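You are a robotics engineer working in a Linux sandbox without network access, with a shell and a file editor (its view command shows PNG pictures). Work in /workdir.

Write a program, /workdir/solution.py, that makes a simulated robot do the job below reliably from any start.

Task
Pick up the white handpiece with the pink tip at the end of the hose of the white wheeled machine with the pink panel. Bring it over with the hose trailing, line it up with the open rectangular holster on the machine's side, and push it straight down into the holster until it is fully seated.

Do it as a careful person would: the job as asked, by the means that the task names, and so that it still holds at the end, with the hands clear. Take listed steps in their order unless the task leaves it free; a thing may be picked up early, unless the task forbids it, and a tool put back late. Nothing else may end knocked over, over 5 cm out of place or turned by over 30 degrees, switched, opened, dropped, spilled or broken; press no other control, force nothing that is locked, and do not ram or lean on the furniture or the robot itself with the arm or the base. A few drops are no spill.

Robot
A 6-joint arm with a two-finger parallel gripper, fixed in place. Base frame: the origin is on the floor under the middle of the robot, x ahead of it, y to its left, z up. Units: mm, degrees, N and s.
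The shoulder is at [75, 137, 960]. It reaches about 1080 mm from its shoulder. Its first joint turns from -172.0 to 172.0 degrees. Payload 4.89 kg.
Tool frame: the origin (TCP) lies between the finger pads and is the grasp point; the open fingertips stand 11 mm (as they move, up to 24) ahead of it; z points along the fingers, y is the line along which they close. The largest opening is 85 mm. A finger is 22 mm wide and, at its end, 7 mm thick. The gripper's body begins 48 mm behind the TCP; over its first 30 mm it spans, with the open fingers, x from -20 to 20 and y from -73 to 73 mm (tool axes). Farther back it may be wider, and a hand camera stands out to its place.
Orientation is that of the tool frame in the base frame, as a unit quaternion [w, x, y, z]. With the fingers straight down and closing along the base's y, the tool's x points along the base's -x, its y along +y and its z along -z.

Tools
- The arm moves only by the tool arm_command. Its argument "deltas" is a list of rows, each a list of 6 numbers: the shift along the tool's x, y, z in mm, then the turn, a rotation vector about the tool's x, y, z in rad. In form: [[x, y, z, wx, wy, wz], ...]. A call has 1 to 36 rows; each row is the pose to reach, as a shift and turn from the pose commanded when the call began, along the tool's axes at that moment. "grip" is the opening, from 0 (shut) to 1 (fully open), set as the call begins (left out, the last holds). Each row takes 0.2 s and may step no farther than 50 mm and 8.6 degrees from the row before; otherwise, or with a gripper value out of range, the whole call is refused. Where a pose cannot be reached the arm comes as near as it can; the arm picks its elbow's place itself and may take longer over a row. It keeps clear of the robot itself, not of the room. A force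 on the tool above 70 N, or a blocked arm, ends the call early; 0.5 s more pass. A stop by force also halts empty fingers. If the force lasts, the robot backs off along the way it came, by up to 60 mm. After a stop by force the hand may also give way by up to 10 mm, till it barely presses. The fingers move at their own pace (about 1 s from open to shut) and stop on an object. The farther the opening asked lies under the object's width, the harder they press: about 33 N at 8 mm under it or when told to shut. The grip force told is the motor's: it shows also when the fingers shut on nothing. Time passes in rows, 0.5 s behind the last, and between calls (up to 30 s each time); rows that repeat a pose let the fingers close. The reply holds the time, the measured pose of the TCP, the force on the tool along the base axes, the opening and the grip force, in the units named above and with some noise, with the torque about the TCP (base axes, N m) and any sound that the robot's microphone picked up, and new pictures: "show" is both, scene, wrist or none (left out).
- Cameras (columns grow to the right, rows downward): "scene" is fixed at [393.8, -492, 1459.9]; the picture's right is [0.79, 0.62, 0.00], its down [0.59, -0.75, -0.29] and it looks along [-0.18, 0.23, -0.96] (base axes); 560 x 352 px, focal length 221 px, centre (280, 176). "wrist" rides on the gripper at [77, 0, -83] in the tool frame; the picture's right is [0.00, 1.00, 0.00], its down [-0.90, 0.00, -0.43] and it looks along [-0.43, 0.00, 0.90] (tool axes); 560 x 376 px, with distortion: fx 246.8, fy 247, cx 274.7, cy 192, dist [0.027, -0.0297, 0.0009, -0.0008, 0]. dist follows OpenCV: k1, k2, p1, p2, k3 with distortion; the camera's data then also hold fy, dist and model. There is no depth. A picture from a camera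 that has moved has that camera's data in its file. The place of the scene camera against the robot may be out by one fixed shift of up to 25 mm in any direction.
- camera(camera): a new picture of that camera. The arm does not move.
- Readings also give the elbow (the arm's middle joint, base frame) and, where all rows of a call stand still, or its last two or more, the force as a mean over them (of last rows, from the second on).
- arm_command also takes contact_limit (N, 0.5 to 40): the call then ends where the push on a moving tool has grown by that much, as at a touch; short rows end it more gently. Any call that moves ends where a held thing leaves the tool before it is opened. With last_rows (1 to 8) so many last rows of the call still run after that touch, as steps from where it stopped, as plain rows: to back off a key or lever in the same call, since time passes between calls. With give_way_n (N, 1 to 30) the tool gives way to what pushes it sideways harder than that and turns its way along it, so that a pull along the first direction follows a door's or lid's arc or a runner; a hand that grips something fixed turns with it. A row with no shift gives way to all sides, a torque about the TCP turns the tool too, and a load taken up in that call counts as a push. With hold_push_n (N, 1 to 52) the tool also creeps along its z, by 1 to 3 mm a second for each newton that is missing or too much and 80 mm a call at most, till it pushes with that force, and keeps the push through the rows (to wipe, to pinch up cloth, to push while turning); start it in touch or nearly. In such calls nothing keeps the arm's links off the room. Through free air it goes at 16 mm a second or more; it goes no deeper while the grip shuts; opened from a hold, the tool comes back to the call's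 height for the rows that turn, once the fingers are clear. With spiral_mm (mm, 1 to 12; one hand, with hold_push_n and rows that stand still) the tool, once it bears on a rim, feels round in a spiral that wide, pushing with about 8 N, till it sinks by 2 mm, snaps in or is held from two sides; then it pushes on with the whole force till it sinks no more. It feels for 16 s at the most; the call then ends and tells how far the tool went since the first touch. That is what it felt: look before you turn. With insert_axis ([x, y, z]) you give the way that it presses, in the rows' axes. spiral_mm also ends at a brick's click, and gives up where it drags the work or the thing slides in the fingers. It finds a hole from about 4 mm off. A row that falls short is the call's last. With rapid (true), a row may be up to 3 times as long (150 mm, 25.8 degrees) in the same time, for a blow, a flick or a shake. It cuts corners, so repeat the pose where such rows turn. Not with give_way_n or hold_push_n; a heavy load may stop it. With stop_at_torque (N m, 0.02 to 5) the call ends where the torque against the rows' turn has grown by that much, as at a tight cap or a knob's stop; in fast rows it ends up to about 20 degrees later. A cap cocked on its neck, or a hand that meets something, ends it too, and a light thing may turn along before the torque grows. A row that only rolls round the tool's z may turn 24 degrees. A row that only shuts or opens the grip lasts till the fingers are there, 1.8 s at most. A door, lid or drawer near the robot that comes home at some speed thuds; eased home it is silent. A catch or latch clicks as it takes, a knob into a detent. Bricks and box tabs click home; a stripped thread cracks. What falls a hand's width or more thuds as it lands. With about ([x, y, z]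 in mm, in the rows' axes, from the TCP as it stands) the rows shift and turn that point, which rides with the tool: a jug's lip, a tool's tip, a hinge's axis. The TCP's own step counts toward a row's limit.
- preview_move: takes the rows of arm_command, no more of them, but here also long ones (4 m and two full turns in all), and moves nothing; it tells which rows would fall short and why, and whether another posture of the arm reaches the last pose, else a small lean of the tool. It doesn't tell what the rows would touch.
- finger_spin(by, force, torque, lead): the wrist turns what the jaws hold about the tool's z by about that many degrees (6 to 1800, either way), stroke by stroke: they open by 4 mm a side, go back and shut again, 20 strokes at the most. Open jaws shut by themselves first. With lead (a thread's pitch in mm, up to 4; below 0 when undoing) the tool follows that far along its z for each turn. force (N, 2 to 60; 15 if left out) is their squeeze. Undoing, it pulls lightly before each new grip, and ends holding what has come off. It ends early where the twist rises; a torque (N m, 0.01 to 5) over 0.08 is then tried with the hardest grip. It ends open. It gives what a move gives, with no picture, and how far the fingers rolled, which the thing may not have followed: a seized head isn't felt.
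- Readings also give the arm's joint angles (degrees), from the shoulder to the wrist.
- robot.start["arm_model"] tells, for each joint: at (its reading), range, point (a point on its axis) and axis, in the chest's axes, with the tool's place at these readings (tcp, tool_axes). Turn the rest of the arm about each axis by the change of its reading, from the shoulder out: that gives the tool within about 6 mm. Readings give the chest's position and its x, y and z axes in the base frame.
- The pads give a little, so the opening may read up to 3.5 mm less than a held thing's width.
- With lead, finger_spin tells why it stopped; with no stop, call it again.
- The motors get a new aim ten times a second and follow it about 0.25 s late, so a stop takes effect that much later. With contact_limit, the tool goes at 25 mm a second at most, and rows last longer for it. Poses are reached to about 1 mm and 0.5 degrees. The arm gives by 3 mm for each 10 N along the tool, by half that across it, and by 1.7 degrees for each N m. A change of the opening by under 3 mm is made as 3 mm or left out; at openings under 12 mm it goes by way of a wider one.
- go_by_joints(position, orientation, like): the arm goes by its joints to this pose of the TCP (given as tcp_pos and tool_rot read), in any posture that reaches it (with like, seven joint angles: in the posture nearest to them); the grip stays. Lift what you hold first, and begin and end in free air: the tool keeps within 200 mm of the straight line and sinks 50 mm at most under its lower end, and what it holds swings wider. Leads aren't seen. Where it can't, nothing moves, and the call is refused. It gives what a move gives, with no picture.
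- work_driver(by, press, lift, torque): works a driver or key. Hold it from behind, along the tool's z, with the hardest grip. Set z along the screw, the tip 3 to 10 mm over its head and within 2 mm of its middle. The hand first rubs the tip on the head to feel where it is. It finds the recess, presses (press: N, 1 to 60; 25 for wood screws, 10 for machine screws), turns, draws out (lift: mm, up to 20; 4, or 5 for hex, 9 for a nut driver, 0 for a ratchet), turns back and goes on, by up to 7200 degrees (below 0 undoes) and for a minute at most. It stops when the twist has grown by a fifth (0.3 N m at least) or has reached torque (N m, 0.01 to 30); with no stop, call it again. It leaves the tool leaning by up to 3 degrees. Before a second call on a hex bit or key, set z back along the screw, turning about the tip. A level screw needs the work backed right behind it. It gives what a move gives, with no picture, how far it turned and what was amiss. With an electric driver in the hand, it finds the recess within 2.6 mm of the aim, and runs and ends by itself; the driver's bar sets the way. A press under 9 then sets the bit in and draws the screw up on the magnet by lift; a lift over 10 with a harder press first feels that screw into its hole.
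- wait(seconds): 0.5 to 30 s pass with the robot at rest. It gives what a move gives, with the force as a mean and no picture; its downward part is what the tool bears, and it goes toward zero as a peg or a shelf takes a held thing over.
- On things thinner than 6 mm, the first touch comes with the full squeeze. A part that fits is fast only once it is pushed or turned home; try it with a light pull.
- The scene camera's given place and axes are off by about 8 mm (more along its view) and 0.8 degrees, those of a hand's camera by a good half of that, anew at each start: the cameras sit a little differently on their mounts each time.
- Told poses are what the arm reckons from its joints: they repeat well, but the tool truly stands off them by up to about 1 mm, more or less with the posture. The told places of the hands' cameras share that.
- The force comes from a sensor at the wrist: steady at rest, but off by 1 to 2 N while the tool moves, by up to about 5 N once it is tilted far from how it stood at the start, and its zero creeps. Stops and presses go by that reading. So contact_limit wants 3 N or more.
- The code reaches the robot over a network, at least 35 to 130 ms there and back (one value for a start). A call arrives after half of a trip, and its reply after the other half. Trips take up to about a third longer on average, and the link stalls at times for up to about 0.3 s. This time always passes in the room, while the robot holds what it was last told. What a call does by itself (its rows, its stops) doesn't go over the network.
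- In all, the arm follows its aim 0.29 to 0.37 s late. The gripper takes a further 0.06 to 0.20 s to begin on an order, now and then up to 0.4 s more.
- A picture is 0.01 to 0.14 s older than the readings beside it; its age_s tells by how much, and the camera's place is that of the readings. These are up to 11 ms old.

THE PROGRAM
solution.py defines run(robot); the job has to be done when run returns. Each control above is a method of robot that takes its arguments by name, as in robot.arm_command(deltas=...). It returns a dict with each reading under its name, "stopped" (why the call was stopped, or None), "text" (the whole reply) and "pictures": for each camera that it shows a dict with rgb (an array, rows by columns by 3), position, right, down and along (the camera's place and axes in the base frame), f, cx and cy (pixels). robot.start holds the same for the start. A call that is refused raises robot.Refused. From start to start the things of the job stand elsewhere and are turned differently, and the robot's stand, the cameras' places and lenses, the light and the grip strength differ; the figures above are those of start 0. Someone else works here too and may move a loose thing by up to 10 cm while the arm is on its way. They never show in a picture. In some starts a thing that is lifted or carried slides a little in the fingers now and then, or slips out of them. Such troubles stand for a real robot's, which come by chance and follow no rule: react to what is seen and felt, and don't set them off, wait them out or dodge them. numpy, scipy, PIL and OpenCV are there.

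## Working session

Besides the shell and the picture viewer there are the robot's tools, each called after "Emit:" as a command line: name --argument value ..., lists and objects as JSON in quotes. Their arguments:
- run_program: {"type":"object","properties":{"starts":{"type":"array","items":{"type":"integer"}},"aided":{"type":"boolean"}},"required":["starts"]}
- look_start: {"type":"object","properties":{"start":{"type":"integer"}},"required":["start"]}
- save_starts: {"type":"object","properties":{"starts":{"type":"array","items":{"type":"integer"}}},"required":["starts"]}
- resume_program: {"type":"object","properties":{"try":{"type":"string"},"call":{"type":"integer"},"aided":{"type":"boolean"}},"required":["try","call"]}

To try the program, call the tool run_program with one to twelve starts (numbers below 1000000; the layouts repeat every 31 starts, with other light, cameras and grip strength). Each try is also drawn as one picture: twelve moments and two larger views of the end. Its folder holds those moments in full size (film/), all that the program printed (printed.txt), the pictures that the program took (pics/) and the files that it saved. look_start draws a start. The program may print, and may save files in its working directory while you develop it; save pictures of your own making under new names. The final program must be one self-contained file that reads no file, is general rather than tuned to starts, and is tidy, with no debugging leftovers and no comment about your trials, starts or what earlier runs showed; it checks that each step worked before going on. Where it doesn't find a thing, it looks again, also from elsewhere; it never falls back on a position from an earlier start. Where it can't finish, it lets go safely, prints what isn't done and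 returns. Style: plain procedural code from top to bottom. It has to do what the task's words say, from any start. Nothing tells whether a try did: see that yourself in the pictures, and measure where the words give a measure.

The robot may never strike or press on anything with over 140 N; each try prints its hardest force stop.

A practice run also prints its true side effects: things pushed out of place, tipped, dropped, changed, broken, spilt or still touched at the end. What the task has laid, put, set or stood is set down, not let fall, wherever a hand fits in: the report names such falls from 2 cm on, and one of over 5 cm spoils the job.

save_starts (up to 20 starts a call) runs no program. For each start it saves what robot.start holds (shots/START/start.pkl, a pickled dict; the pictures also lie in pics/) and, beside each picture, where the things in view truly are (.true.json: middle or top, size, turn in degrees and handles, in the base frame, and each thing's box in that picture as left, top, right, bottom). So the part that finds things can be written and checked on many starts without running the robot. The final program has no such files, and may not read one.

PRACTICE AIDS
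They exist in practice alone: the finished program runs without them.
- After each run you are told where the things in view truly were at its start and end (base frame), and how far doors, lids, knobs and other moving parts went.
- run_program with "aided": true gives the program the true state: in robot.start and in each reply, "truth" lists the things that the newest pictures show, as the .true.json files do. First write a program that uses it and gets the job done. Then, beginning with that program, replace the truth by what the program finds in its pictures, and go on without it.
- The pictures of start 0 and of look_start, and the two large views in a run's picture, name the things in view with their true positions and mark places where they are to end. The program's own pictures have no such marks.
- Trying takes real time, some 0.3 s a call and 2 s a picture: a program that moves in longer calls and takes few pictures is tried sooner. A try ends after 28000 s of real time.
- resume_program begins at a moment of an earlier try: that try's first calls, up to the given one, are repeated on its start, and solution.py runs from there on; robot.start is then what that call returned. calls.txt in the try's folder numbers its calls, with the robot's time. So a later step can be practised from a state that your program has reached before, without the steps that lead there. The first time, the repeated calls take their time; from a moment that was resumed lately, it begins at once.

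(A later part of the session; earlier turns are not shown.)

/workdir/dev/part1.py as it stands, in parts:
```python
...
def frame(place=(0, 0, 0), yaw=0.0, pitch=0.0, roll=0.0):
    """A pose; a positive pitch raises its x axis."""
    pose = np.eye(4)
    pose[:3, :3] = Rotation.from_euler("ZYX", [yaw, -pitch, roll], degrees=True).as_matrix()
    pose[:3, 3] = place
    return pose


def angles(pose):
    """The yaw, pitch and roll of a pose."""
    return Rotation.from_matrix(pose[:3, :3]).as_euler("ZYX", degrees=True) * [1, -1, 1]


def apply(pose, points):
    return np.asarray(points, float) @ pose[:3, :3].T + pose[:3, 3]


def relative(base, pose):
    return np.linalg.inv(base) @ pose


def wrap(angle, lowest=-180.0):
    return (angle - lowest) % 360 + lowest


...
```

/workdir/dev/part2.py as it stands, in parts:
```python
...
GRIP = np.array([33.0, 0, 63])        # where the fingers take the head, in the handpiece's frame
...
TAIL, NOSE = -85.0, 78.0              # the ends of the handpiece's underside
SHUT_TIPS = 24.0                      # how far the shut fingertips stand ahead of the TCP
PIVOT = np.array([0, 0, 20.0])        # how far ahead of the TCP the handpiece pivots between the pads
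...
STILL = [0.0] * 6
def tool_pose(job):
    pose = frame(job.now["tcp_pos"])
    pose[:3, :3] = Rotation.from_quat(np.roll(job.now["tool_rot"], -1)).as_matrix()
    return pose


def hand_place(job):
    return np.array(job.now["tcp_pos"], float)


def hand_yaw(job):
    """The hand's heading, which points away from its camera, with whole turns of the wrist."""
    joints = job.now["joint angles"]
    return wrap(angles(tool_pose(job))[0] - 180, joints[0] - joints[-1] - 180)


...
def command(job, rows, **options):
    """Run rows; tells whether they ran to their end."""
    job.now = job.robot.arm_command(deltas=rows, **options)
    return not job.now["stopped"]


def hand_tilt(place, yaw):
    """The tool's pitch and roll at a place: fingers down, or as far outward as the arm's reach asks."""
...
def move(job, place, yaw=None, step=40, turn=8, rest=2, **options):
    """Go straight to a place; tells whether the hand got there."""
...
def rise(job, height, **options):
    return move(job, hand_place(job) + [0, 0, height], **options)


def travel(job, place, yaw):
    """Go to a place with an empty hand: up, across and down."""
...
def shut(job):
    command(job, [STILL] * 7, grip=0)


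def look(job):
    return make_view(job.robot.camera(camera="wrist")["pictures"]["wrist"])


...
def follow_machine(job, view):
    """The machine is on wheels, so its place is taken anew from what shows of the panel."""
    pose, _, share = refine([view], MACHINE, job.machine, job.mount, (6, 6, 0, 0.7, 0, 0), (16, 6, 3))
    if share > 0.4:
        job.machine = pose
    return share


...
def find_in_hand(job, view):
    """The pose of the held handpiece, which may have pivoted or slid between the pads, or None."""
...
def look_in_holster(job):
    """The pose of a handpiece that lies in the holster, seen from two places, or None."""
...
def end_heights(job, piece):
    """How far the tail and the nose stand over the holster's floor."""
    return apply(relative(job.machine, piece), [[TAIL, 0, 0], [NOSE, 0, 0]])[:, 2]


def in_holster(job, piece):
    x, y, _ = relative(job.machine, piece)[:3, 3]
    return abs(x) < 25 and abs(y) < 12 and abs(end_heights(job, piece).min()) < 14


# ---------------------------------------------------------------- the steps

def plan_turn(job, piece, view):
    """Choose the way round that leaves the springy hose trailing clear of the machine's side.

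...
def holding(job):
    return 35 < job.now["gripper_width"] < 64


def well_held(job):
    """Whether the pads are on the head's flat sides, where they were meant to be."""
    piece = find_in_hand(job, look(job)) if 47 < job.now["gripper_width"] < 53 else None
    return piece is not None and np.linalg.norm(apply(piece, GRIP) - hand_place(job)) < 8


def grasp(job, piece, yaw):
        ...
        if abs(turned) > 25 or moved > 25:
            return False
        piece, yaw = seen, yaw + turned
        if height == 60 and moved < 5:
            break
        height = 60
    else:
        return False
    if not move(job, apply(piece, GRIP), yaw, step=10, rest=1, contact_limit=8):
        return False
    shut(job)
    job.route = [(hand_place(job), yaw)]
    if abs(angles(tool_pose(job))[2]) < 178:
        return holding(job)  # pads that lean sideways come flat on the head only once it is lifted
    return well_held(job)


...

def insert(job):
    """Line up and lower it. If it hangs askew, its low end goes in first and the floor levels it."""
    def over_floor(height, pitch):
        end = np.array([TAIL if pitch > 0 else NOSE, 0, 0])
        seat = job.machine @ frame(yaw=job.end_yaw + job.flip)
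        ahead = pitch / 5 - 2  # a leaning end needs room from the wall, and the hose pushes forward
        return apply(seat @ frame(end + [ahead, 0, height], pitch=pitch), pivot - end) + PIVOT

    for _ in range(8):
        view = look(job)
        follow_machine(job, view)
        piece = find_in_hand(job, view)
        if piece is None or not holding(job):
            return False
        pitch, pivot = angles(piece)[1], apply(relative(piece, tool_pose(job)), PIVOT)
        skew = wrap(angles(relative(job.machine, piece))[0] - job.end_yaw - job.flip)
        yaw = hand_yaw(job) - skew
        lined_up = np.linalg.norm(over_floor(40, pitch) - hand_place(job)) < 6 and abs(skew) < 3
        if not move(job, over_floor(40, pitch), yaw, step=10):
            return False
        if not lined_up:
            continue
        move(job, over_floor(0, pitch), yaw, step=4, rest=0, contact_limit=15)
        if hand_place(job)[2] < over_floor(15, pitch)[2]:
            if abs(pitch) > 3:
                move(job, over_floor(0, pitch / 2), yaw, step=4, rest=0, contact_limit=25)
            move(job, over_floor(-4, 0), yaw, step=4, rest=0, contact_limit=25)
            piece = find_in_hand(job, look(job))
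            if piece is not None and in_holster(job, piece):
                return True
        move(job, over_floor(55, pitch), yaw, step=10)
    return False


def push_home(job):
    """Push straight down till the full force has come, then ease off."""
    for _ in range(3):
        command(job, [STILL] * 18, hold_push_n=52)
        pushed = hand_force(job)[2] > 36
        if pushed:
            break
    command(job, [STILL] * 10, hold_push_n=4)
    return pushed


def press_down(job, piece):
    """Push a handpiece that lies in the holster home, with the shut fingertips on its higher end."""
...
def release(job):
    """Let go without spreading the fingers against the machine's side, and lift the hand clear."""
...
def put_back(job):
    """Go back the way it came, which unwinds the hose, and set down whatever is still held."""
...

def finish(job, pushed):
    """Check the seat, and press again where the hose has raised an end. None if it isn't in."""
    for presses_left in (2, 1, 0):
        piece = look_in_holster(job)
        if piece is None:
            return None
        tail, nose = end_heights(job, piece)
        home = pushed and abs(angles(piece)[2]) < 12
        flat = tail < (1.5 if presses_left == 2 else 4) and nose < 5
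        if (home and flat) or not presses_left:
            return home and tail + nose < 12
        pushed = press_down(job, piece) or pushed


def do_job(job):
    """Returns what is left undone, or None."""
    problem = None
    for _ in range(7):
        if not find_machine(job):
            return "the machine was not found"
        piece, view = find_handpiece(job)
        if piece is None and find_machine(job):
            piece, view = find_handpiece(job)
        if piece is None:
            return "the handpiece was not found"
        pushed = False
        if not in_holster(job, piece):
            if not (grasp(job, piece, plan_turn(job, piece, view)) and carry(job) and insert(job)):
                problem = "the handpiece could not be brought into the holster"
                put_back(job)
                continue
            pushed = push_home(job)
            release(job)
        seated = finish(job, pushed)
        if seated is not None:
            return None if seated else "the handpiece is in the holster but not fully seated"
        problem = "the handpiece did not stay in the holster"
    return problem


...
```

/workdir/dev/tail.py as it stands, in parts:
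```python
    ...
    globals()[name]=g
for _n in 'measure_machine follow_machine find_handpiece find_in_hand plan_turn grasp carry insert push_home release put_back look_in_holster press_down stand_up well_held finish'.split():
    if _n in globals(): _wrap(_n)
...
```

```bash
cd /workdir && cp dev/part2.py dev/part2_v2.py && python3 - <<'E'
s=open('dev/part2.py').read()
def rep(a,b):
    global s
    assert s.count(a)==1,a
    s=s.replace(a,b)
i=s.index('def insert(job):'); j=s.index('def push_home(job):')
s=s[:i]+'''def insert(job):
    """Line up and lower it. If it hangs askew, its low end goes in first and the holster levels it."""
    for _ in range(8):
        view = look(job)
        follow_machine(job, view)
        piece = find_in_hand(job, view)
        if piece is None or not holding(job):
            return False
        seat = job.machine @ frame(yaw=job.end_yaw + job.flip) @ frame((TAIL_ROOM, 0, 0))
        seated = apply(seat @ relative(piece, tool_pose(job)), PIVOT) + PIVOT
        above = np.r_[seated[:2], hand_place(job)[2] - end_heights(job, piece).min() + RIM + 15]
        skew = angles(relative(seat, piece))[0]
        yaw = hand_yaw(job) - skew
        lined_up = np.linalg.norm(above - hand_place(job)) < 6 and abs(skew) < 3
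        if not move(job, above, yaw, step=10):
            return False
        if not lined_up:
            continue
        move(job, seated - [0, 0, 4], yaw, step=4, rest=0, contact_limit=25)
        piece = find_in_hand(job, look(job))
        if piece is not None and in_holster(job, piece) and not on_rim(job, piece):
            return True
        move(job, above + [0, 0, 15], yaw, step=10)
    return False


'''+s[j:]
rep('''SHUT_TIPS = 24.0 ''','''RIM = 28.0                            # the height of the holster's walls
TAIL_ROOM = 2.0                       # it goes in this far forward, as the tail has the least play
SHUT_TIPS = 24.0 ''')
rep('''

# ---------------------------------------------------------------- the steps
''','''

def on_rim(job, piece):
    return end_heights(job, piece).max() > RIM - 8


# ---------------------------------------------------------------- the steps
''')
rep('''def finish(job, pushed):
    """Check the seat, and press again where the hose has raised an end. None if it isn't in."""
    for presses_left in (2, 1, 0):
''','''def reseat(job, piece):
    """Take a handpiece that has caught on the holster's rim by its head, and put it in anew."""
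    place = apply(piece, GRIP)
    yaw = wrap(angles(piece)[0] - job.flip, hand_yaw(job) - 180)
    command(job, [STILL] * 5, grip=63 / 85)
    if travel(job, place + [0, 0, 70], yaw) and move(job, place, step=10, rest=1, contact_limit=8):
        shut(job)
        job.route = [(place, yaw)]
        if rise(job, RIM + 15, step=10) and insert(job):
            pushed = push_home(job)
            release(job)
            return pushed
    put_back(job)
    return False


def finish(job, pushed):
    """Check the seat, and mend it where the hose has raised an end. None if it isn't in."""
    for tries_left in (3, 2, 1, 0):
''')
rep('''        flat = tail < (1.5 if presses_left == 2 else 4) and nose < 5
        if (home and flat) or not presses_left:
            return home and tail + nose < 12
        pushed = press_down(job, piece) or pushed
''','''        flat = tail < (1.5 if tries_left == 3 else 4) and nose < 5
        if (home and flat) or not tries_left:
            return home and tail + nose < 12
        if on_rim(job, piece):
            pushed = reseat(job, piece)
        elif press_down(job, piece):
            pushed = True
''')
rep('''    if not move(job, apply(piece, GRIP), yaw, step=10, rest=1, contact_limit=8):
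        return False
    shut(job)
    job.route = [(hand_place(job), yaw)]
    if abs(angles(tool_pose(job))[2]) < 178:
        return holding(job)  # pads that lean sideways come flat on the head only once it is lifted
    return well_held(job)
''','''    # Pads that lean sideways come flat on the head only as it is lifted, and it sinks between them.
    sideways = abs(hand_tilt(apply(piece, GRIP), yaw)[1] - 180)
    if not move(job, apply(piece, GRIP) - [0, 0, sideways / 2], yaw, step=10, rest=1, contact_limit=8):
        return False
    shut(job)
    job.route = [(hand_place(job), yaw)]
    return holding(job) if sideways > 2 else well_held(job)
''')
open('dev/part2.py','w').write(s)
E
cat > dev/exp_r.py <<'E'

# forced cases: short arm; first insertion too far back with the rim check off (clockwise layouts)
ARM_SPAN=720.0
_ins=insert; _N=[0]
def insert(job):
    global TAIL_ROOM,on_rim
    _N[0]+=1
    if _N[0]==1 and job.end_yaw==-180 and job.machine[1,3]>-255.5+0 and abs(job.machine[1,3]+252)>5:
        t,o=TAIL_ROOM,on_rim; TAIL_ROOM=-14; on_rim=lambda j,p:False
        try: return _ins(job)
        finally: TAIL_ROOM,on_rim=t,o
    return _ins(job)
E
sed -i "s/well_held finish'/well_held finish reseat'/" dev/tail.py; cat dev/part1.py dev/part2.py dev/tail.py dev/exp_r.py > solution.py; python3 -c "import solution"
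```

```text
(no output)
```

Emit:
run_program --starts '[57,49,42,35,60,48]' --aided true

```text
start 57: the program ran to its end; ended at 75 s after 44 calls; force stops 0; side effects: none; picture: runs/033_start57/film.png
truly, at the start (base frame, mm): light pulse handpiece middle [808.0, -432.0, 712.0], turned -79.0 degrees; handpiece holster top [715.0, -213.0, 779.0], turned -92.0 degrees; charging dock middle [-2888.0, -433.0, 894.0], turned 142.0 degrees; light pulse machine ready button middle [620.0, -61.0, 789.0], slid to -0.0 (shut 0.0, open 4.0); light pulse machine plus button middle [623.0, 49.0, 789.0], slid to -0.0 (shut 0.0, open 4.0); light pulse machine minus button middle [624.0, 89.0, 789.0], slid to -0.0 (shut 0.0, open 4.0)
truly, at the end (base frame, mm): light pulse handpiece middle [715.0, -217.0, 829.0], turned -86.0 degrees; handpiece holster top [716.0, -213.0, 779.0], turned -92.0 degrees; charging dock middle [-2888.0, -433.0, 894.0], turned 142.0 degrees; handpiece trigger button middle [698.0, -218.0, 834.0], slid to -0.0 (shut 0.0, open 4.0); light pulse machine ready button middle [621.0, -61.0, 789.0], slid to -0.0 (shut 0.0, open 4.0); light pulse machine plus button middle [624.0, 49.0, 789.0], slid to -0.0 (shut 0.0, open 4.0); light pulse machine minus button middle [626.0, 89.0, 789.0], slid to -0.0 (shut 0.0, open 4.0)
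truly, parts that move: light pulse machine ready button slides from 0 (shut) to 4 (open) mm: -0 at the start, -0 to -0 on the way, -0 at the end; light pulse machine plus button slides from 0 (shut) to 4 (open) mm: -0 at the start, -0 to -0 on the way, -0 at the end; light pulse machine minus button slides from 0 (shut) to 4 (open) mm: -0 at the start, -0 to -0 on the way, -0 at the end; handpiece trigger button slides from 0 (shut) to 4 (open) mm: -0 at the start, -0 to -0 on the way, -0 at the end
The handpiece is seated in its holster.

start 49: the program ran to its end; ended at 123 s after 61 calls; force stops 0; side effects: none; picture: runs/033_start49/film.png
truly, at the start (base frame, mm): light pulse handpiece middle [741.0, -521.0, 712.0], turned 139.0 degrees; handpiece holster top [649.0, -252.0, 779.0], turned -94.0 degrees; charging dock middle [-3007.0, -311.0, 894.0], turned -83.0 degrees
truly, at the end (base frame, mm): light pulse handpiece middle [647.0, -258.0, 829.0], turned -87.0 degrees; handpiece holster top [652.0, -254.0, 779.0], turned -93.0 degrees; charging dock middle [-3007.0, -311.0, 894.0], turned -83.0 degrees; handpiece trigger button middle [630.0, -258.0, 834.0], slid to -0.0 (shut 0.0, open 4.0); light pulse machine ready button middle [560.0, -100.0, 789.0], slid to -0.0 (shut 0.0, open 4.0); light pulse machine plus button middle [566.0, 10.0, 789.0], slid to -0.0 (shut 0.0, open 4.0); handpiece hose middle [507.0, -256.0, 661.0]; light pulse machine minus button middle [568.0, 50.0, 789.0], slid to -0.0 (shut 0.0, open 4.0)
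truly, parts that move: light pulse machine ready button slides from 0 (shut) to 4 (open) mm: -0 at the start, -0 to -0 on the way, -0 at the end; light pulse machine plus button slides from 0 (shut) to 4 (open) mm: -0 at the start, -0 to -0 on the way, -0 at the end; light pulse machine minus button slides from 0 (shut) to 4 (open) mm: -0 at the start, -0 to -0 on the way, -0 at the end; handpiece trigger button slides from 0 (shut) to 4 (open) mm: -0 at the start, -0 to -0 on the way, -0 at the end
The handpiece is seated in its holster.

start 42: the program ran to its end; ended at 125 s after 71 calls; force stops 0; side effects: none; picture: runs/033_start42/film.png
truly, at the start (base frame, mm): light pulse handpiece middle [651.0, -546.0, 712.0], turned -142.0 degrees; handpiece holster top [692.0, -308.0, 779.0], turned -97.0 degrees; charging dock middle [-2919.0, -247.0, 894.0], turned 78.0 degrees
truly, at the end (base frame, mm): light pulse handpiece middle [693.0, -308.0, 829.0], turned -97.0 degrees; handpiece holster top [692.0, -309.0, 779.0], turned -97.0 degrees; charging dock middle [-2919.0, -247.0, 894.0], turned 78.0 degrees; handpiece trigger button middle [676.0, -306.0, 834.0], slid to -0.0 (shut 0.0, open 4.0); light pulse machine ready button middle [610.0, -149.0, 789.0], slid to -0.0 (shut 0.0, open 4.0); light pulse machine plus button middle [623.0, -40.0, 789.0], slid to -0.0 (shut 0.0, open 4.0); light pulse machine minus button middle [628.0, 0.0, 789.0], slid to -0.0 (shut 0.0, open 4.0)
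truly, parts that move: light pulse machine plus button slides from 0 (shut) to 4 (open) mm: -0 at the start, -0 to -0 on the way, -0 at the end; light pulse machine minus button slides from 0 (shut) to 4 (open) mm: -0 at the start, -0 to -0 on the way, -0 at the end; light pulse machine ready button slides from 0 (shut) to 4 (open) mm: -0 at the start, -0 to -0 on the way, -0 at the end; handpiece trigger button slides from 0 (shut) to 4 (open) mm: -0 at the start, -0 to -0 on the way, -0 at the end
The handpiece is seated in its holster.

start 35: the program ran to its end; ended at 82 s after 46 calls; force stops 0; side effects: none; picture: runs/033_start35/film.png
truly, at the start (base frame, mm): light pulse handpiece middle [694.0, -458.0, 712.0], turned -11.0 degrees; handpiece holster top [693.0, -192.0, 779.0], turned -84.0 degrees; charging dock middle [-2913.0, -828.0, 894.0], turned -104.0 degrees; light pulse machine plus button middle [568.0, 56.0, 789.0], slid to -0.0 (shut 0.0, open 4.0); light pulse machine minus button middle [564.0, 96.0, 789.0], slid to -0.0 (shut 0.0, open 4.0); handpiece hose middle [542.0, -364.0, 622.0]
truly, at the end (base frame, mm): light pulse handpiece middle [687.0, -197.0, 829.0], turned 90.0 degrees; handpiece holster top [694.0, -192.0, 779.0], turned -84.0 degrees; charging dock middle [-2913.0, -828.0, 894.0], turned -104.0 degrees; handpiece trigger button middle [704.0, -197.0, 834.0], slid to -0.0 (shut 0.0, open 4.0); light pulse machine ready button middle [580.0, -54.0, 789.0], slid to -0.0 (shut 0.0, open 4.0); handpiece hose middle [637.0, -275.0, 721.0]; light pulse machine plus button middle [569.0, 55.0, 789.0], slid to -0.0 (shut 0.0, open 4.0); light pulse machine minus button middle [565.0,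 95.0, 789.0], slid to -0.0 (shut 0.0, open 4.0)
truly, parts that move: light pulse machine plus button slides from 0 (shut) to 4 (open) mm: -0 at the start, -0 to -0 on the way, -0 at the end; light pulse machine minus button slides from 0 (shut) to 4 (open) mm: -0 at the start, -0 to -0 on the way, -0 at the end; light pulse machine ready button slides from 0 (shut) to 4 (open) mm: -0 at the start, -0 to -0 on the way, -0 at the end; handpiece trigger button slides from 0 (shut) to 4 (open) mm: -0 at the start, -0 to -0 on the way, -0 at the end
The handpiece is seated in its holster.

start 60: the program ran to its end; ended at 279 s after 163 calls; force stops 0; side effects: none; picture: runs/033_start60/film.png
truly, at the start (base frame, mm): light pulse handpiece middle [733.0, -353.0, 712.0], turned 135.0 degrees; handpiece holster top [655.0, -171.0, 779.0], turned -89.0 degrees; charging dock middle [-2960.0, -565.0, 894.0], turned -42.0 degrees; light pulse machine plus button middle [551.0, 87.0, 789.0], slid to -0.0 (shut 0.0, open 4.0); handpiece trigger button middle [745.0, -341.0, 717.0], slid to -0.0 (shut 0.0, open 4.0); light pulse machine minus button middle [550.0, 127.0, 789.0], slid to -0.0 (shut 0.0, open 4.0)
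truly, at the end (base frame, mm): light pulse handpiece middle [638.0, -176.0, 843.0], turned -82.0 degrees; handpiece holster top [656.0, -171.0, 779.0], turned -89.0 degrees; charging dock middle [-2960.0, -565.0, 894.0], turned -42.0 degrees; handpiece trigger button middle [622.0, -179.0, 851.0], slid to -0.0 (shut 0.0, open 4.0); light pulse machine ready button middle [553.0, -24.0, 789.0], slid to -0.0 (shut 0.0, open 4.0); handpiece hose middle [498.0, -180.0, 674.0]; light pulse machine plus button middle [551.0, 86.0, 789.0], slid to -0.0 (shut 0.0, open 4.0); light pulse machine minus button middle [550.0, 126.0, 789.0], slid to -0.0 (shut 0.0, open 4.0)
truly, parts that move: light pulse machine plus button slides from 0 (shut) to 4 (open) mm: -0 at the start, -0 to -0 on the way, -0 at the end; handpiece trigger button slides from 0 (shut) to 4 (open) mm: -0 at the start, -0 to -0 on the way, -0 at the end; light pulse machine minus button slides from 0 (shut) to 4 (open) mm: -0 at the start, -0 to -0 on the way, -0 at the end; light pulse machine ready button slides from 0 (shut) to 4 (open) mm: -0 at the start, -0 to -0 on the way, -0 at the end
Not done: the handpiece did not stay in the holster.

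start 48: the program ran to its end; ended at 129 s after 68 calls; force stops 0; side effects: none; picture: runs/033_start48/film.png
truly, at the start (base frame, mm): light pulse handpiece middle [825.0, -344.0, 712.0], turned 73.0 degrees; handpiece holster top [672.0, -86.0, 779.0], turned -83.0 degrees; light pulse machine plus button middle [541.0, 159.0, 789.0], slid to -0.0 (shut 0.0, open 4.0); light pulse machine minus button middle [537.0, 199.0, 789.0], slid to -0.0 (shut 0.0, open 4.0); light pulse machine ready button middle [555.0, 50.0, 789.0], slid to -0.0 (shut 0.0, open 4.0)
truly, at the end (base frame, mm): light pulse handpiece middle [679.0, -87.0, 831.0], turned -77.0 degrees; handpiece holster top [674.0, -84.0, 779.0], turned -83.0 degrees; handpiece trigger button middle [662.0, -91.0, 837.0], slid to -0.0 (shut 0.0, open 4.0); light pulse machine ready button middle [556.0, 51.0, 789.0], slid to -0.0 (shut 0.0, open 4.0); handpiece hose middle [601.0, -123.0, 709.0]; light pulse machine plus button middle [543.0, 160.0, 789.0], slid to -0.0 (shut 0.0, open 4.0); light pulse machine minus button middle [538.0, 200.0, 789.0], slid to -0.0 (shut 0.0, open 4.0)
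truly, parts that move: light pulse machine plus button slides from 0 (shut) to 4 (open) mm: -0 at the start, -0 to -0 on the way, -0 at the end; light pulse machine minus button slides from 0 (shut) to 4 (open) mm: -0 at the start, -0 to -0 on the way, -0 at the end; light pulse machine ready button slides from 0 (shut) to 4 (open) mm: -0 at the start, -0 to -0 on the way, -0 at the end; handpiece trigger button slides from 0 (shut) to 4 (open) mm: -0 at the start, -0 to -0 on the way, -0 at the end
The handpiece is seated in its holster.
```

```bash
cd /workdir && n=$(ls runs | tail -1 | cut -c1-3); echo $n; python3 dev/sum.py $n; for s in 57 49 42 35; do echo == $s; grep -B4 "< insert" runs/${n}_start$s/out.txt | grep "#" | cut -c1-130; done
```

```text
033
start35 -100/180/0 F4 Tz43 w50-50 fm0.94 press0 measure_machine  hp[-6.9 -4.3 50. ] yaw 174 tilt 1 up[0 1] holster[ 0.5 -0. ] | ok
start42 -51/0/0 -52/0/0 F2 Tz44 w40-50 fm0.92 press0 measure_machine carry #21  the held thing left the tool;  hp[ 0.6  0.3 50. ] yaw -0 tilt 0 up[0 0] holster[-0.3 -0.8] | ok
start48 -18/180/-180 F3 Tz49 w50-50 fm0.84 press0  hp[ 4.8 -2.5 52. ] yaw 6 tilt 2 up[1 1] holster[0.2 1.1] | ok
start49 49/180/-180 F7 Tz104 w50-50 fm0.81 press1 measure_machine  hp[-2.8 -5.8 50. ] yaw 7 tilt 0 up[0 0] holster[ 1.9 -1.5] | ok
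start57 11/0/0 F3 Tz60 w50-50 fm0.97 press0 measure_machine  hp[-0.1 -3.4 50. ] yaw 6 tilt 0 up[0 0] holster[0.8 0.6] | ok
start60 45/180/-180 F8 Tz85 w50-50 fm0.85 press0 look_in_holster look_in_holster look_in_holster look_in_holster look_in_holster look_in_holster look_in_holster  hp[-18.   -5.1  64. ] yaw 7 tilt 10 up[10  1] holster[ 0.1 -0.5] | Not done: the handpiece did not stay in the holster.
== 57
  #30 t49 [35.7 -0.3 72.1] y-2 F[ 1.3 -1.6  3.1] T[-61  42  68] w50.0  
  #31 t50 [34.3 -0.1 66.7] y-2 F[-2.2 -0.2 14.5] T[-49  34  79] w50.0  
  #32 look hp[ 0.8  0.6 50. ] yaw -0 tilt 0 up[0 0]
== 49
  #34 t63 [ 33.3   0.3 131.1] y-184 F[-1.9 -0.4 -4.9] T[-7 54 49] w49.9  
  #35 t68 [35.1  0.6 66.2] y-184 F[-1.5  1.2  5.8] T[-16  53  56] w49.9  
  #36 look hp[ 2.5  0.9 50. ] yaw -0 tilt 0
== 42
  #58 t101 [32. -0. 83.] y-7 F[ 2.6 -0.2  1.6] T[-30  10  10] w50.0  
  #59 t103 [32.  -0.1 71.7] y-7 F[-0.7  0.6 15.4] T[-16   2   4] w50.0  
  #60 look hp[ 0.6  0.3 50. ] yaw -0 tilt 0 up[0 0] holster[-0.4  0.2]
== 35
  #32 t53 [-34.7   1.8 125.9] y7 F[ 0.4  0.5 -6.2] T[ 20 -17 -24] w50.0  
  #33 t57 [-35.6   0.1  64.2] y6 F[ 5.2 -0.3  5.8] T[ 34  19 -50] w50.0  
  #34 look hp[-3.6 -0.6 50. ] yaw 179 tilt 0
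```

```bash
cd /workdir && sed -n '/> finish/,$p' runs/033_start48/out.txt | grep -v "^ *>" | grep -v follow_ | cut -c1-125 | sed -n '4,24p;32,40p'; echo; grep -E "< find_handpiece" runs/033_start60/out.txt | head -3
```

```text
    #44 look hp[-12.1  -4.   67. ] yaw 6 tilt 13 up[13  1] holster[0.6 0.4]
  < look_in_holster pose[-13.6  -4.9  68. ][  6.4 -12.   -0.6] 
    #45 t82 [-81.2  -0.9 205. ] y-173 F[ 0.1 -0.   0.1] T[ 0  5 -2] w63.1  
    #46 t84 [ 21.4  -0.1 143.4] y-166 F[ 0.3 -0.2 -0.6] T[ 1 -8 -2] w63.1  
    #47 t88 [21.1 -0.8 73.9] y-166 F[-0.1 -0.1  0. ] T[-1  2 -1] w63.1  
    #48 t91 [21.2 -0.8 74.2] y-166 F[-0.2  0.2 -0.1] T[-7 12  1] w49.9  
    #49 t93 [ 20.4  -2.4 115.6] y-165 F[-1.  -2.5 -5.3] T[-23  22  48] w49.9  
      #50 look hp[-14.3  -6.6 109. ] yaw 7 tilt 14 up[14  2] holster[-0.4 -0.3]
      < find_in_hand pose[-14.6  -7.8 113.5][  8.2 -15.9  -1. ] 
      #51 t96 [ 41.2   0.5 115.1] y-174 F[-0.5 -2.9 -4.8] T[-19  23  54] w49.9  
      #52 look hp[  6.7   1.4 108. ] yaw -1 tilt 13 up[13 -1] holster[-0.5  0.3]
      < find_in_hand pose[  5.3  -0.  111.1][ -0.1 -15.1   0.8] 
      #53 t99 [ 40.5   0.8 115.2] y-174 F[-0.4 -3.1 -4.8] T[-24  23  53] w49.9  
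      #54 t103 [42.3 -0.4 69.3] y-173 F[-4.4 -3.6 15. ] T[ 17 -23  70] w49.9  
      #55 t104 [41.1  0.2 63. ] y-173 F[-2.9 -3.5 19.2] T[ 17 -15  78] w50.4  
      #56 look hp[ 4.2  0.6 50. ] yaw -0 tilt 1 holster[-0.9  0.2]
      < find_in_hand pose[ 4.9 -0.9 47.9][ 0.6  1.7 -0.8] 
    < insert True 
      #57 t108 [42.5 -0.1 60. ] y-174 F[-5.8 -2.4 48.2] T[44 19 65] w50.4  
      #58 t111 [41.2  0.9 60.5] y-174 F[ 1.2 -3.9 11.7] T[ -9 -21  57] w50.4  
    < push_home True 
  < reseat True 
    #65 t127 [ 10.4  -0.4 204.4] y-173 F[-0.2 -0.4 -0.6] T[ 4 11 -3] w85.2  
    #66 look hp[ 4.8 -2.5 52. ] yaw 6 tilt 2 up[1 1] holster[0.2 1.1]
    #67 t129 [-80.4  -0.5 205.4] y-173 F[-0.3 -0.5 -0.6] T[18 11 -3] w85.2  
    #68 look hp[ 4.8 -2.5 52. ] yaw 6 tilt 2 up[1 1] holster[0.2 1.1]
  < look_in_holster pose[ 3.6 -4.  51.6][ 5.3 -0.7 -1.9] 
< finish True 

< find_handpiece pose[  75.8 -183.6  -68.2][-136.4   -0.     0. ]  
< find_handpiece pose[-15.9   1.2  57. ][-2.3 -0.   0. ]  
< find_handpiece pose[-15.    1.2  57.1][-2.2 -0.   0. ]  
```

```bash
cd /workdir && python3 - <<'E'
s=open('dev/part2.py').read()
def rep(a,b):
    global s
    assert s.count(a)==1,a
    s=s.replace(a,b)
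rep('abs(x) < 25 and abs(y) < 12','abs(x) < 45 and abs(y) < 14')
i=s.index('def finish(job, pushed):'); j=s.index('def do_job(job):')
s=s[:i]+'''def finish(job, pushed):
    """Check the seat, and mend it where the hose has raised an end. None if it isn't in."""
    tail_limit = 1.5
    for tries_left in (3, 2, 1, 0):
        piece = look_in_holster(job)
        if piece is None:
            return None
        tail, nose = end_heights(job, piece)
        home = pushed and abs(angles(piece)[2]) < 12 and tail + nose < 12
        if (home and tail < tail_limit and nose < 5) or not tries_left:
            return home
        if on_rim(job, piece):
            pushed = reseat(job, piece)
        else:
            pushed = press_down(job, piece) or pushed
            tail_limit = 4


'''+s[j:]
open('dev/part2.py','w').write(s)
E
cat dev/part1.py dev/part2.py dev/tail.py dev/exp_r.py > solution.py; python3 -c "import solution"
```

```text
(no output)
```

Emit:
run_program --starts '[60,40]' --aided true

```text
start 60: the program ran to its end; ended at 136 s after 76 calls; force stops 0; side effects: none; picture: runs/034_start60/film.png
truly, at the start (base frame, mm): light pulse handpiece middle [733.0, -353.0, 712.0], turned 135.0 degrees; handpiece holster top [655.0, -171.0, 779.0], turned -89.0 degrees; charging dock middle [-2960.0, -565.0, 894.0], turned -42.0 degrees; light pulse machine plus button middle [551.0, 87.0, 789.0], slid to -0.0 (shut 0.0, open 4.0); handpiece trigger button middle [745.0, -341.0, 717.0], slid to -0.0 (shut 0.0, open 4.0); light pulse machine minus button middle [550.0, 127.0, 789.0], slid to -0.0 (shut 0.0, open 4.0)
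truly, at the end (base frame, mm): light pulse handpiece middle [644.0, -175.0, 829.0], turned -84.0 degrees; handpiece holster top [649.0, -171.0, 779.0], turned -90.0 degrees; charging dock middle [-2960.0, -565.0, 894.0], turned -42.0 degrees; handpiece trigger button middle [627.0, -177.0, 835.0], slid to -0.0 (shut 0.0, open 4.0); light pulse machine ready button middle [549.0, -22.0, 789.0], slid to -0.0 (shut 0.0, open 4.0); light pulse machine plus button middle [549.0, 88.0, 789.0], slid to -0.0 (shut 0.0, open 4.0); handpiece hose middle [503.0, -164.0, 654.0]; light pulse machine minus button middle [549.0, 128.0, 789.0], slid to -0.0 (shut 0.0, open 4.0)
truly, parts that move: light pulse machine plus button slides from 0 (shut) to 4 (open) mm: -0 at the start, -0 to -0 on the way, -0 at the end; handpiece trigger button slides from 0 (shut) to 4 (open) mm: -0 at the start, -0 to -0 on the way, -0 at the end; light pulse machine minus button slides from 0 (shut) to 4 (open) mm: -0 at the start, -0 to -0 on the way, -0 at the end; light pulse machine ready button slides from 0 (shut) to 4 (open) mm: -0 at the start, -0 to -0 on the way, -0 at the end
The handpiece is seated in its holster.

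start 40: the program ran to its end; ended at 115 s after 60 calls; force stops 0; side effects: none; picture: runs/034_start40/film.png
truly, at the start (base frame, mm): light pulse handpiece middle [762.0, -381.0, 712.0], turned 126.0 degrees; handpiece holster top [640.0, -158.0, 779.0], turned -90.0 degrees; charging dock middle [-3148.0, -525.0, 894.0], turned -89.0 degrees; light pulse machine ready button middle [540.0, -9.0, 789.0], slid to -0.0 (shut 0.0, open 4.0); light pulse machine plus button middle [540.0, 101.0, 789.0], slid to -0.0 (shut 0.0, open 4.0); light pulse machine minus button middle [540.0, 141.0, 789.0], slid to -0.0 (shut 0.0, open 4.0)
truly, at the end (base frame, mm): light pulse handpiece middle [629.0, -154.0, 831.0], turned -86.0 degrees; handpiece holster top [635.0, -154.0, 779.0], turned -91.0 degrees; charging dock middle [-3148.0, -525.0, 894.0], turned -89.0 degrees; handpiece trigger button middle [612.0, -155.0, 836.0], slid to -0.0 (shut 0.0, open 4.0); light pulse machine ready button middle [537.0, -3.0, 789.0], slid to -0.0 (shut 0.0, open 4.0); handpiece hose middle [538.0, -183.0, 708.0]; light pulse machine plus button middle [539.0, 107.0, 789.0], slid to -0.0 (shut 0.0, open 4.0); light pulse machine minus button middle [540.0, 147.0, 789.0], slid to -0.0 (shut 0.0, open 4.0)
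truly, parts that move: light pulse machine ready button slides from 0 (shut) to 4 (open) mm: -0 at the start, -0 to -0 on the way, -0 at the end; light pulse machine plus button slides from 0 (shut) to 4 (open) mm: -0 at the start, -0 to -0 on the way, -0 at the end; light pulse machine minus button slides from 0 (shut) to 4 (open) mm: -0 at the start, -0 to -0 on the way, -0 at the end; handpiece trigger button slides from 0 (shut) to 4 (open) mm: -0 at the start, -0 to -0 on the way, -0 at the end
The handpiece is seated in its holster.
```

```bash
cd /workdir && n=$(ls runs | tail -1 | cut -c1-3); echo $n; python3 dev/sum.py $n; grep -hE "< (reseat|look_in_holster)" runs/${n}_*/out.txt; cat dev/part1.py dev/part2.py > solution.py; python3 -c "import solution"; awk 'length>120' solution.py; md5sum solution.py
```

```text
034
start40 35/180/-180 F6 Tz91 w50-50 fm0.83 press1  hp[-4.3  1.2 52. ] yaw 5 tilt 5 up[-1  5] holster[1.7 1.4] | ok
start60 45/180/-180 53/180/-180 F7 Tz83 w0-50 fm0.86 press0 carry #21  the held thing left the tool;  hp[-11.   -4.2  50. ] yaw 5 tilt 0 up[1 0] holster[-5.9 -0.3] | ok
  < look_in_holster pose[-5.2 -1.2 53.2][ 4.8 -0.2 -6. ] 
  < look_in_holster pose[-5.3 -1.5 53.1][ 4.9  0.9 -6.2] 
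  < look_in_holster pose[-5.8 -4.2 49.4][ 5.6 -0.2 -0.7] 
582a47f86efcd340087e95ccecdc6a33  solution.py
```

```bash
cd /workdir && cat dev/part1.py dev/part2.py dev/tail.py > solution.py; grep -m1 -A2 "> finish" runs/033_start60/out.txt | cut -c1-60
```

```text
> finish
  > look_in_holster
    #46 t87 [  9.4   0.5 205.5] y-179 F[0.6 0.  0.1] T[1 9 0
```

Emit:
resume_program --try "033_start60" --call 50 --aided true

```text
start 60: the program ran to its end; ended at 193 s after 55 calls; force stops 0; side effects: none; picture: runs/035_start60/film.png
truly, at the start (base frame, mm): light pulse handpiece middle [733.0, -353.0, 712.0], turned 135.0 degrees; handpiece holster top [655.0, -171.0, 779.0], turned -89.0 degrees; charging dock middle [-2960.0, -565.0, 894.0], turned -42.0 degrees; light pulse machine plus button middle [551.0, 87.0, 789.0], slid to -0.0 (shut 0.0, open 4.0); handpiece trigger button middle [745.0, -341.0, 717.0], slid to -0.0 (shut 0.0, open 4.0); light pulse machine minus button middle [550.0, 127.0, 789.0], slid to -0.0 (shut 0.0, open 4.0)
truly, at the end (base frame, mm): light pulse handpiece middle [658.0, -177.0, 829.0], turned -82.0 degrees; handpiece holster top [661.0, -172.0, 779.0], turned -88.0 degrees; charging dock middle [-2960.0, -565.0, 894.0], turned -42.0 degrees; handpiece trigger button middle [641.0, -179.0, 834.0], slid to -0.0 (shut 0.0, open 4.0); light pulse machine ready button middle [556.0, -27.0, 789.0], slid to -0.0 (shut 0.0, open 4.0); light pulse machine plus button middle [552.0, 83.0, 789.0], slid to -0.0 (shut 0.0, open 4.0); light pulse machine minus button middle [551.0, 123.0, 789.0], slid to -0.0 (shut 0.0, open 4.0); handpiece hose middle [516.0, -171.0, 653.0]
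truly, parts that move: light pulse machine plus button slides from 0 (shut) to 4 (open) mm: -0 at the start, -0 to -0 on the way, -0 at the end; handpiece trigger button slides from 0 (shut) to 4 (open) mm: -0 at the start, -0 to -0 on the way, -0 at the end; light pulse machine minus button slides from 0 (shut) to 4 (open) mm: -0 at the start, -0 to -0 on the way, -0 at the end; light pulse machine ready button slides from 0 (shut) to 4 (open) mm: -0 at the start, -0 to -0 on the way, -0 at the end
The handpiece is seated in its holster.
```

```bash
cd /workdir && d=$(ls -d runs/* | tail -1); echo $d; grep -hE "< (reseat|look_in_holster|press_down|insert|finish)" $d/out.txt; cat dev/part1.py dev/part2.py > solution.py; md5sum solution.py
```

```text
runs/035_start60
  < look_in_holster pose[-18.9  -5.2  63.1][ 6.8 -9.1  0.2] 
    < insert True 
  < reseat True 
  < look_in_holster pose[-0.4 -4.3 52.6][ 5.9 -1.5 -0.1] 
  < press_down True 
  < look_in_holster pose[-3.5 -4.8 49.3][ 5.9  0.3 -0.1] 
< finish True 
582a47f86efcd340087e95ccecdc6a33  solution.py
```

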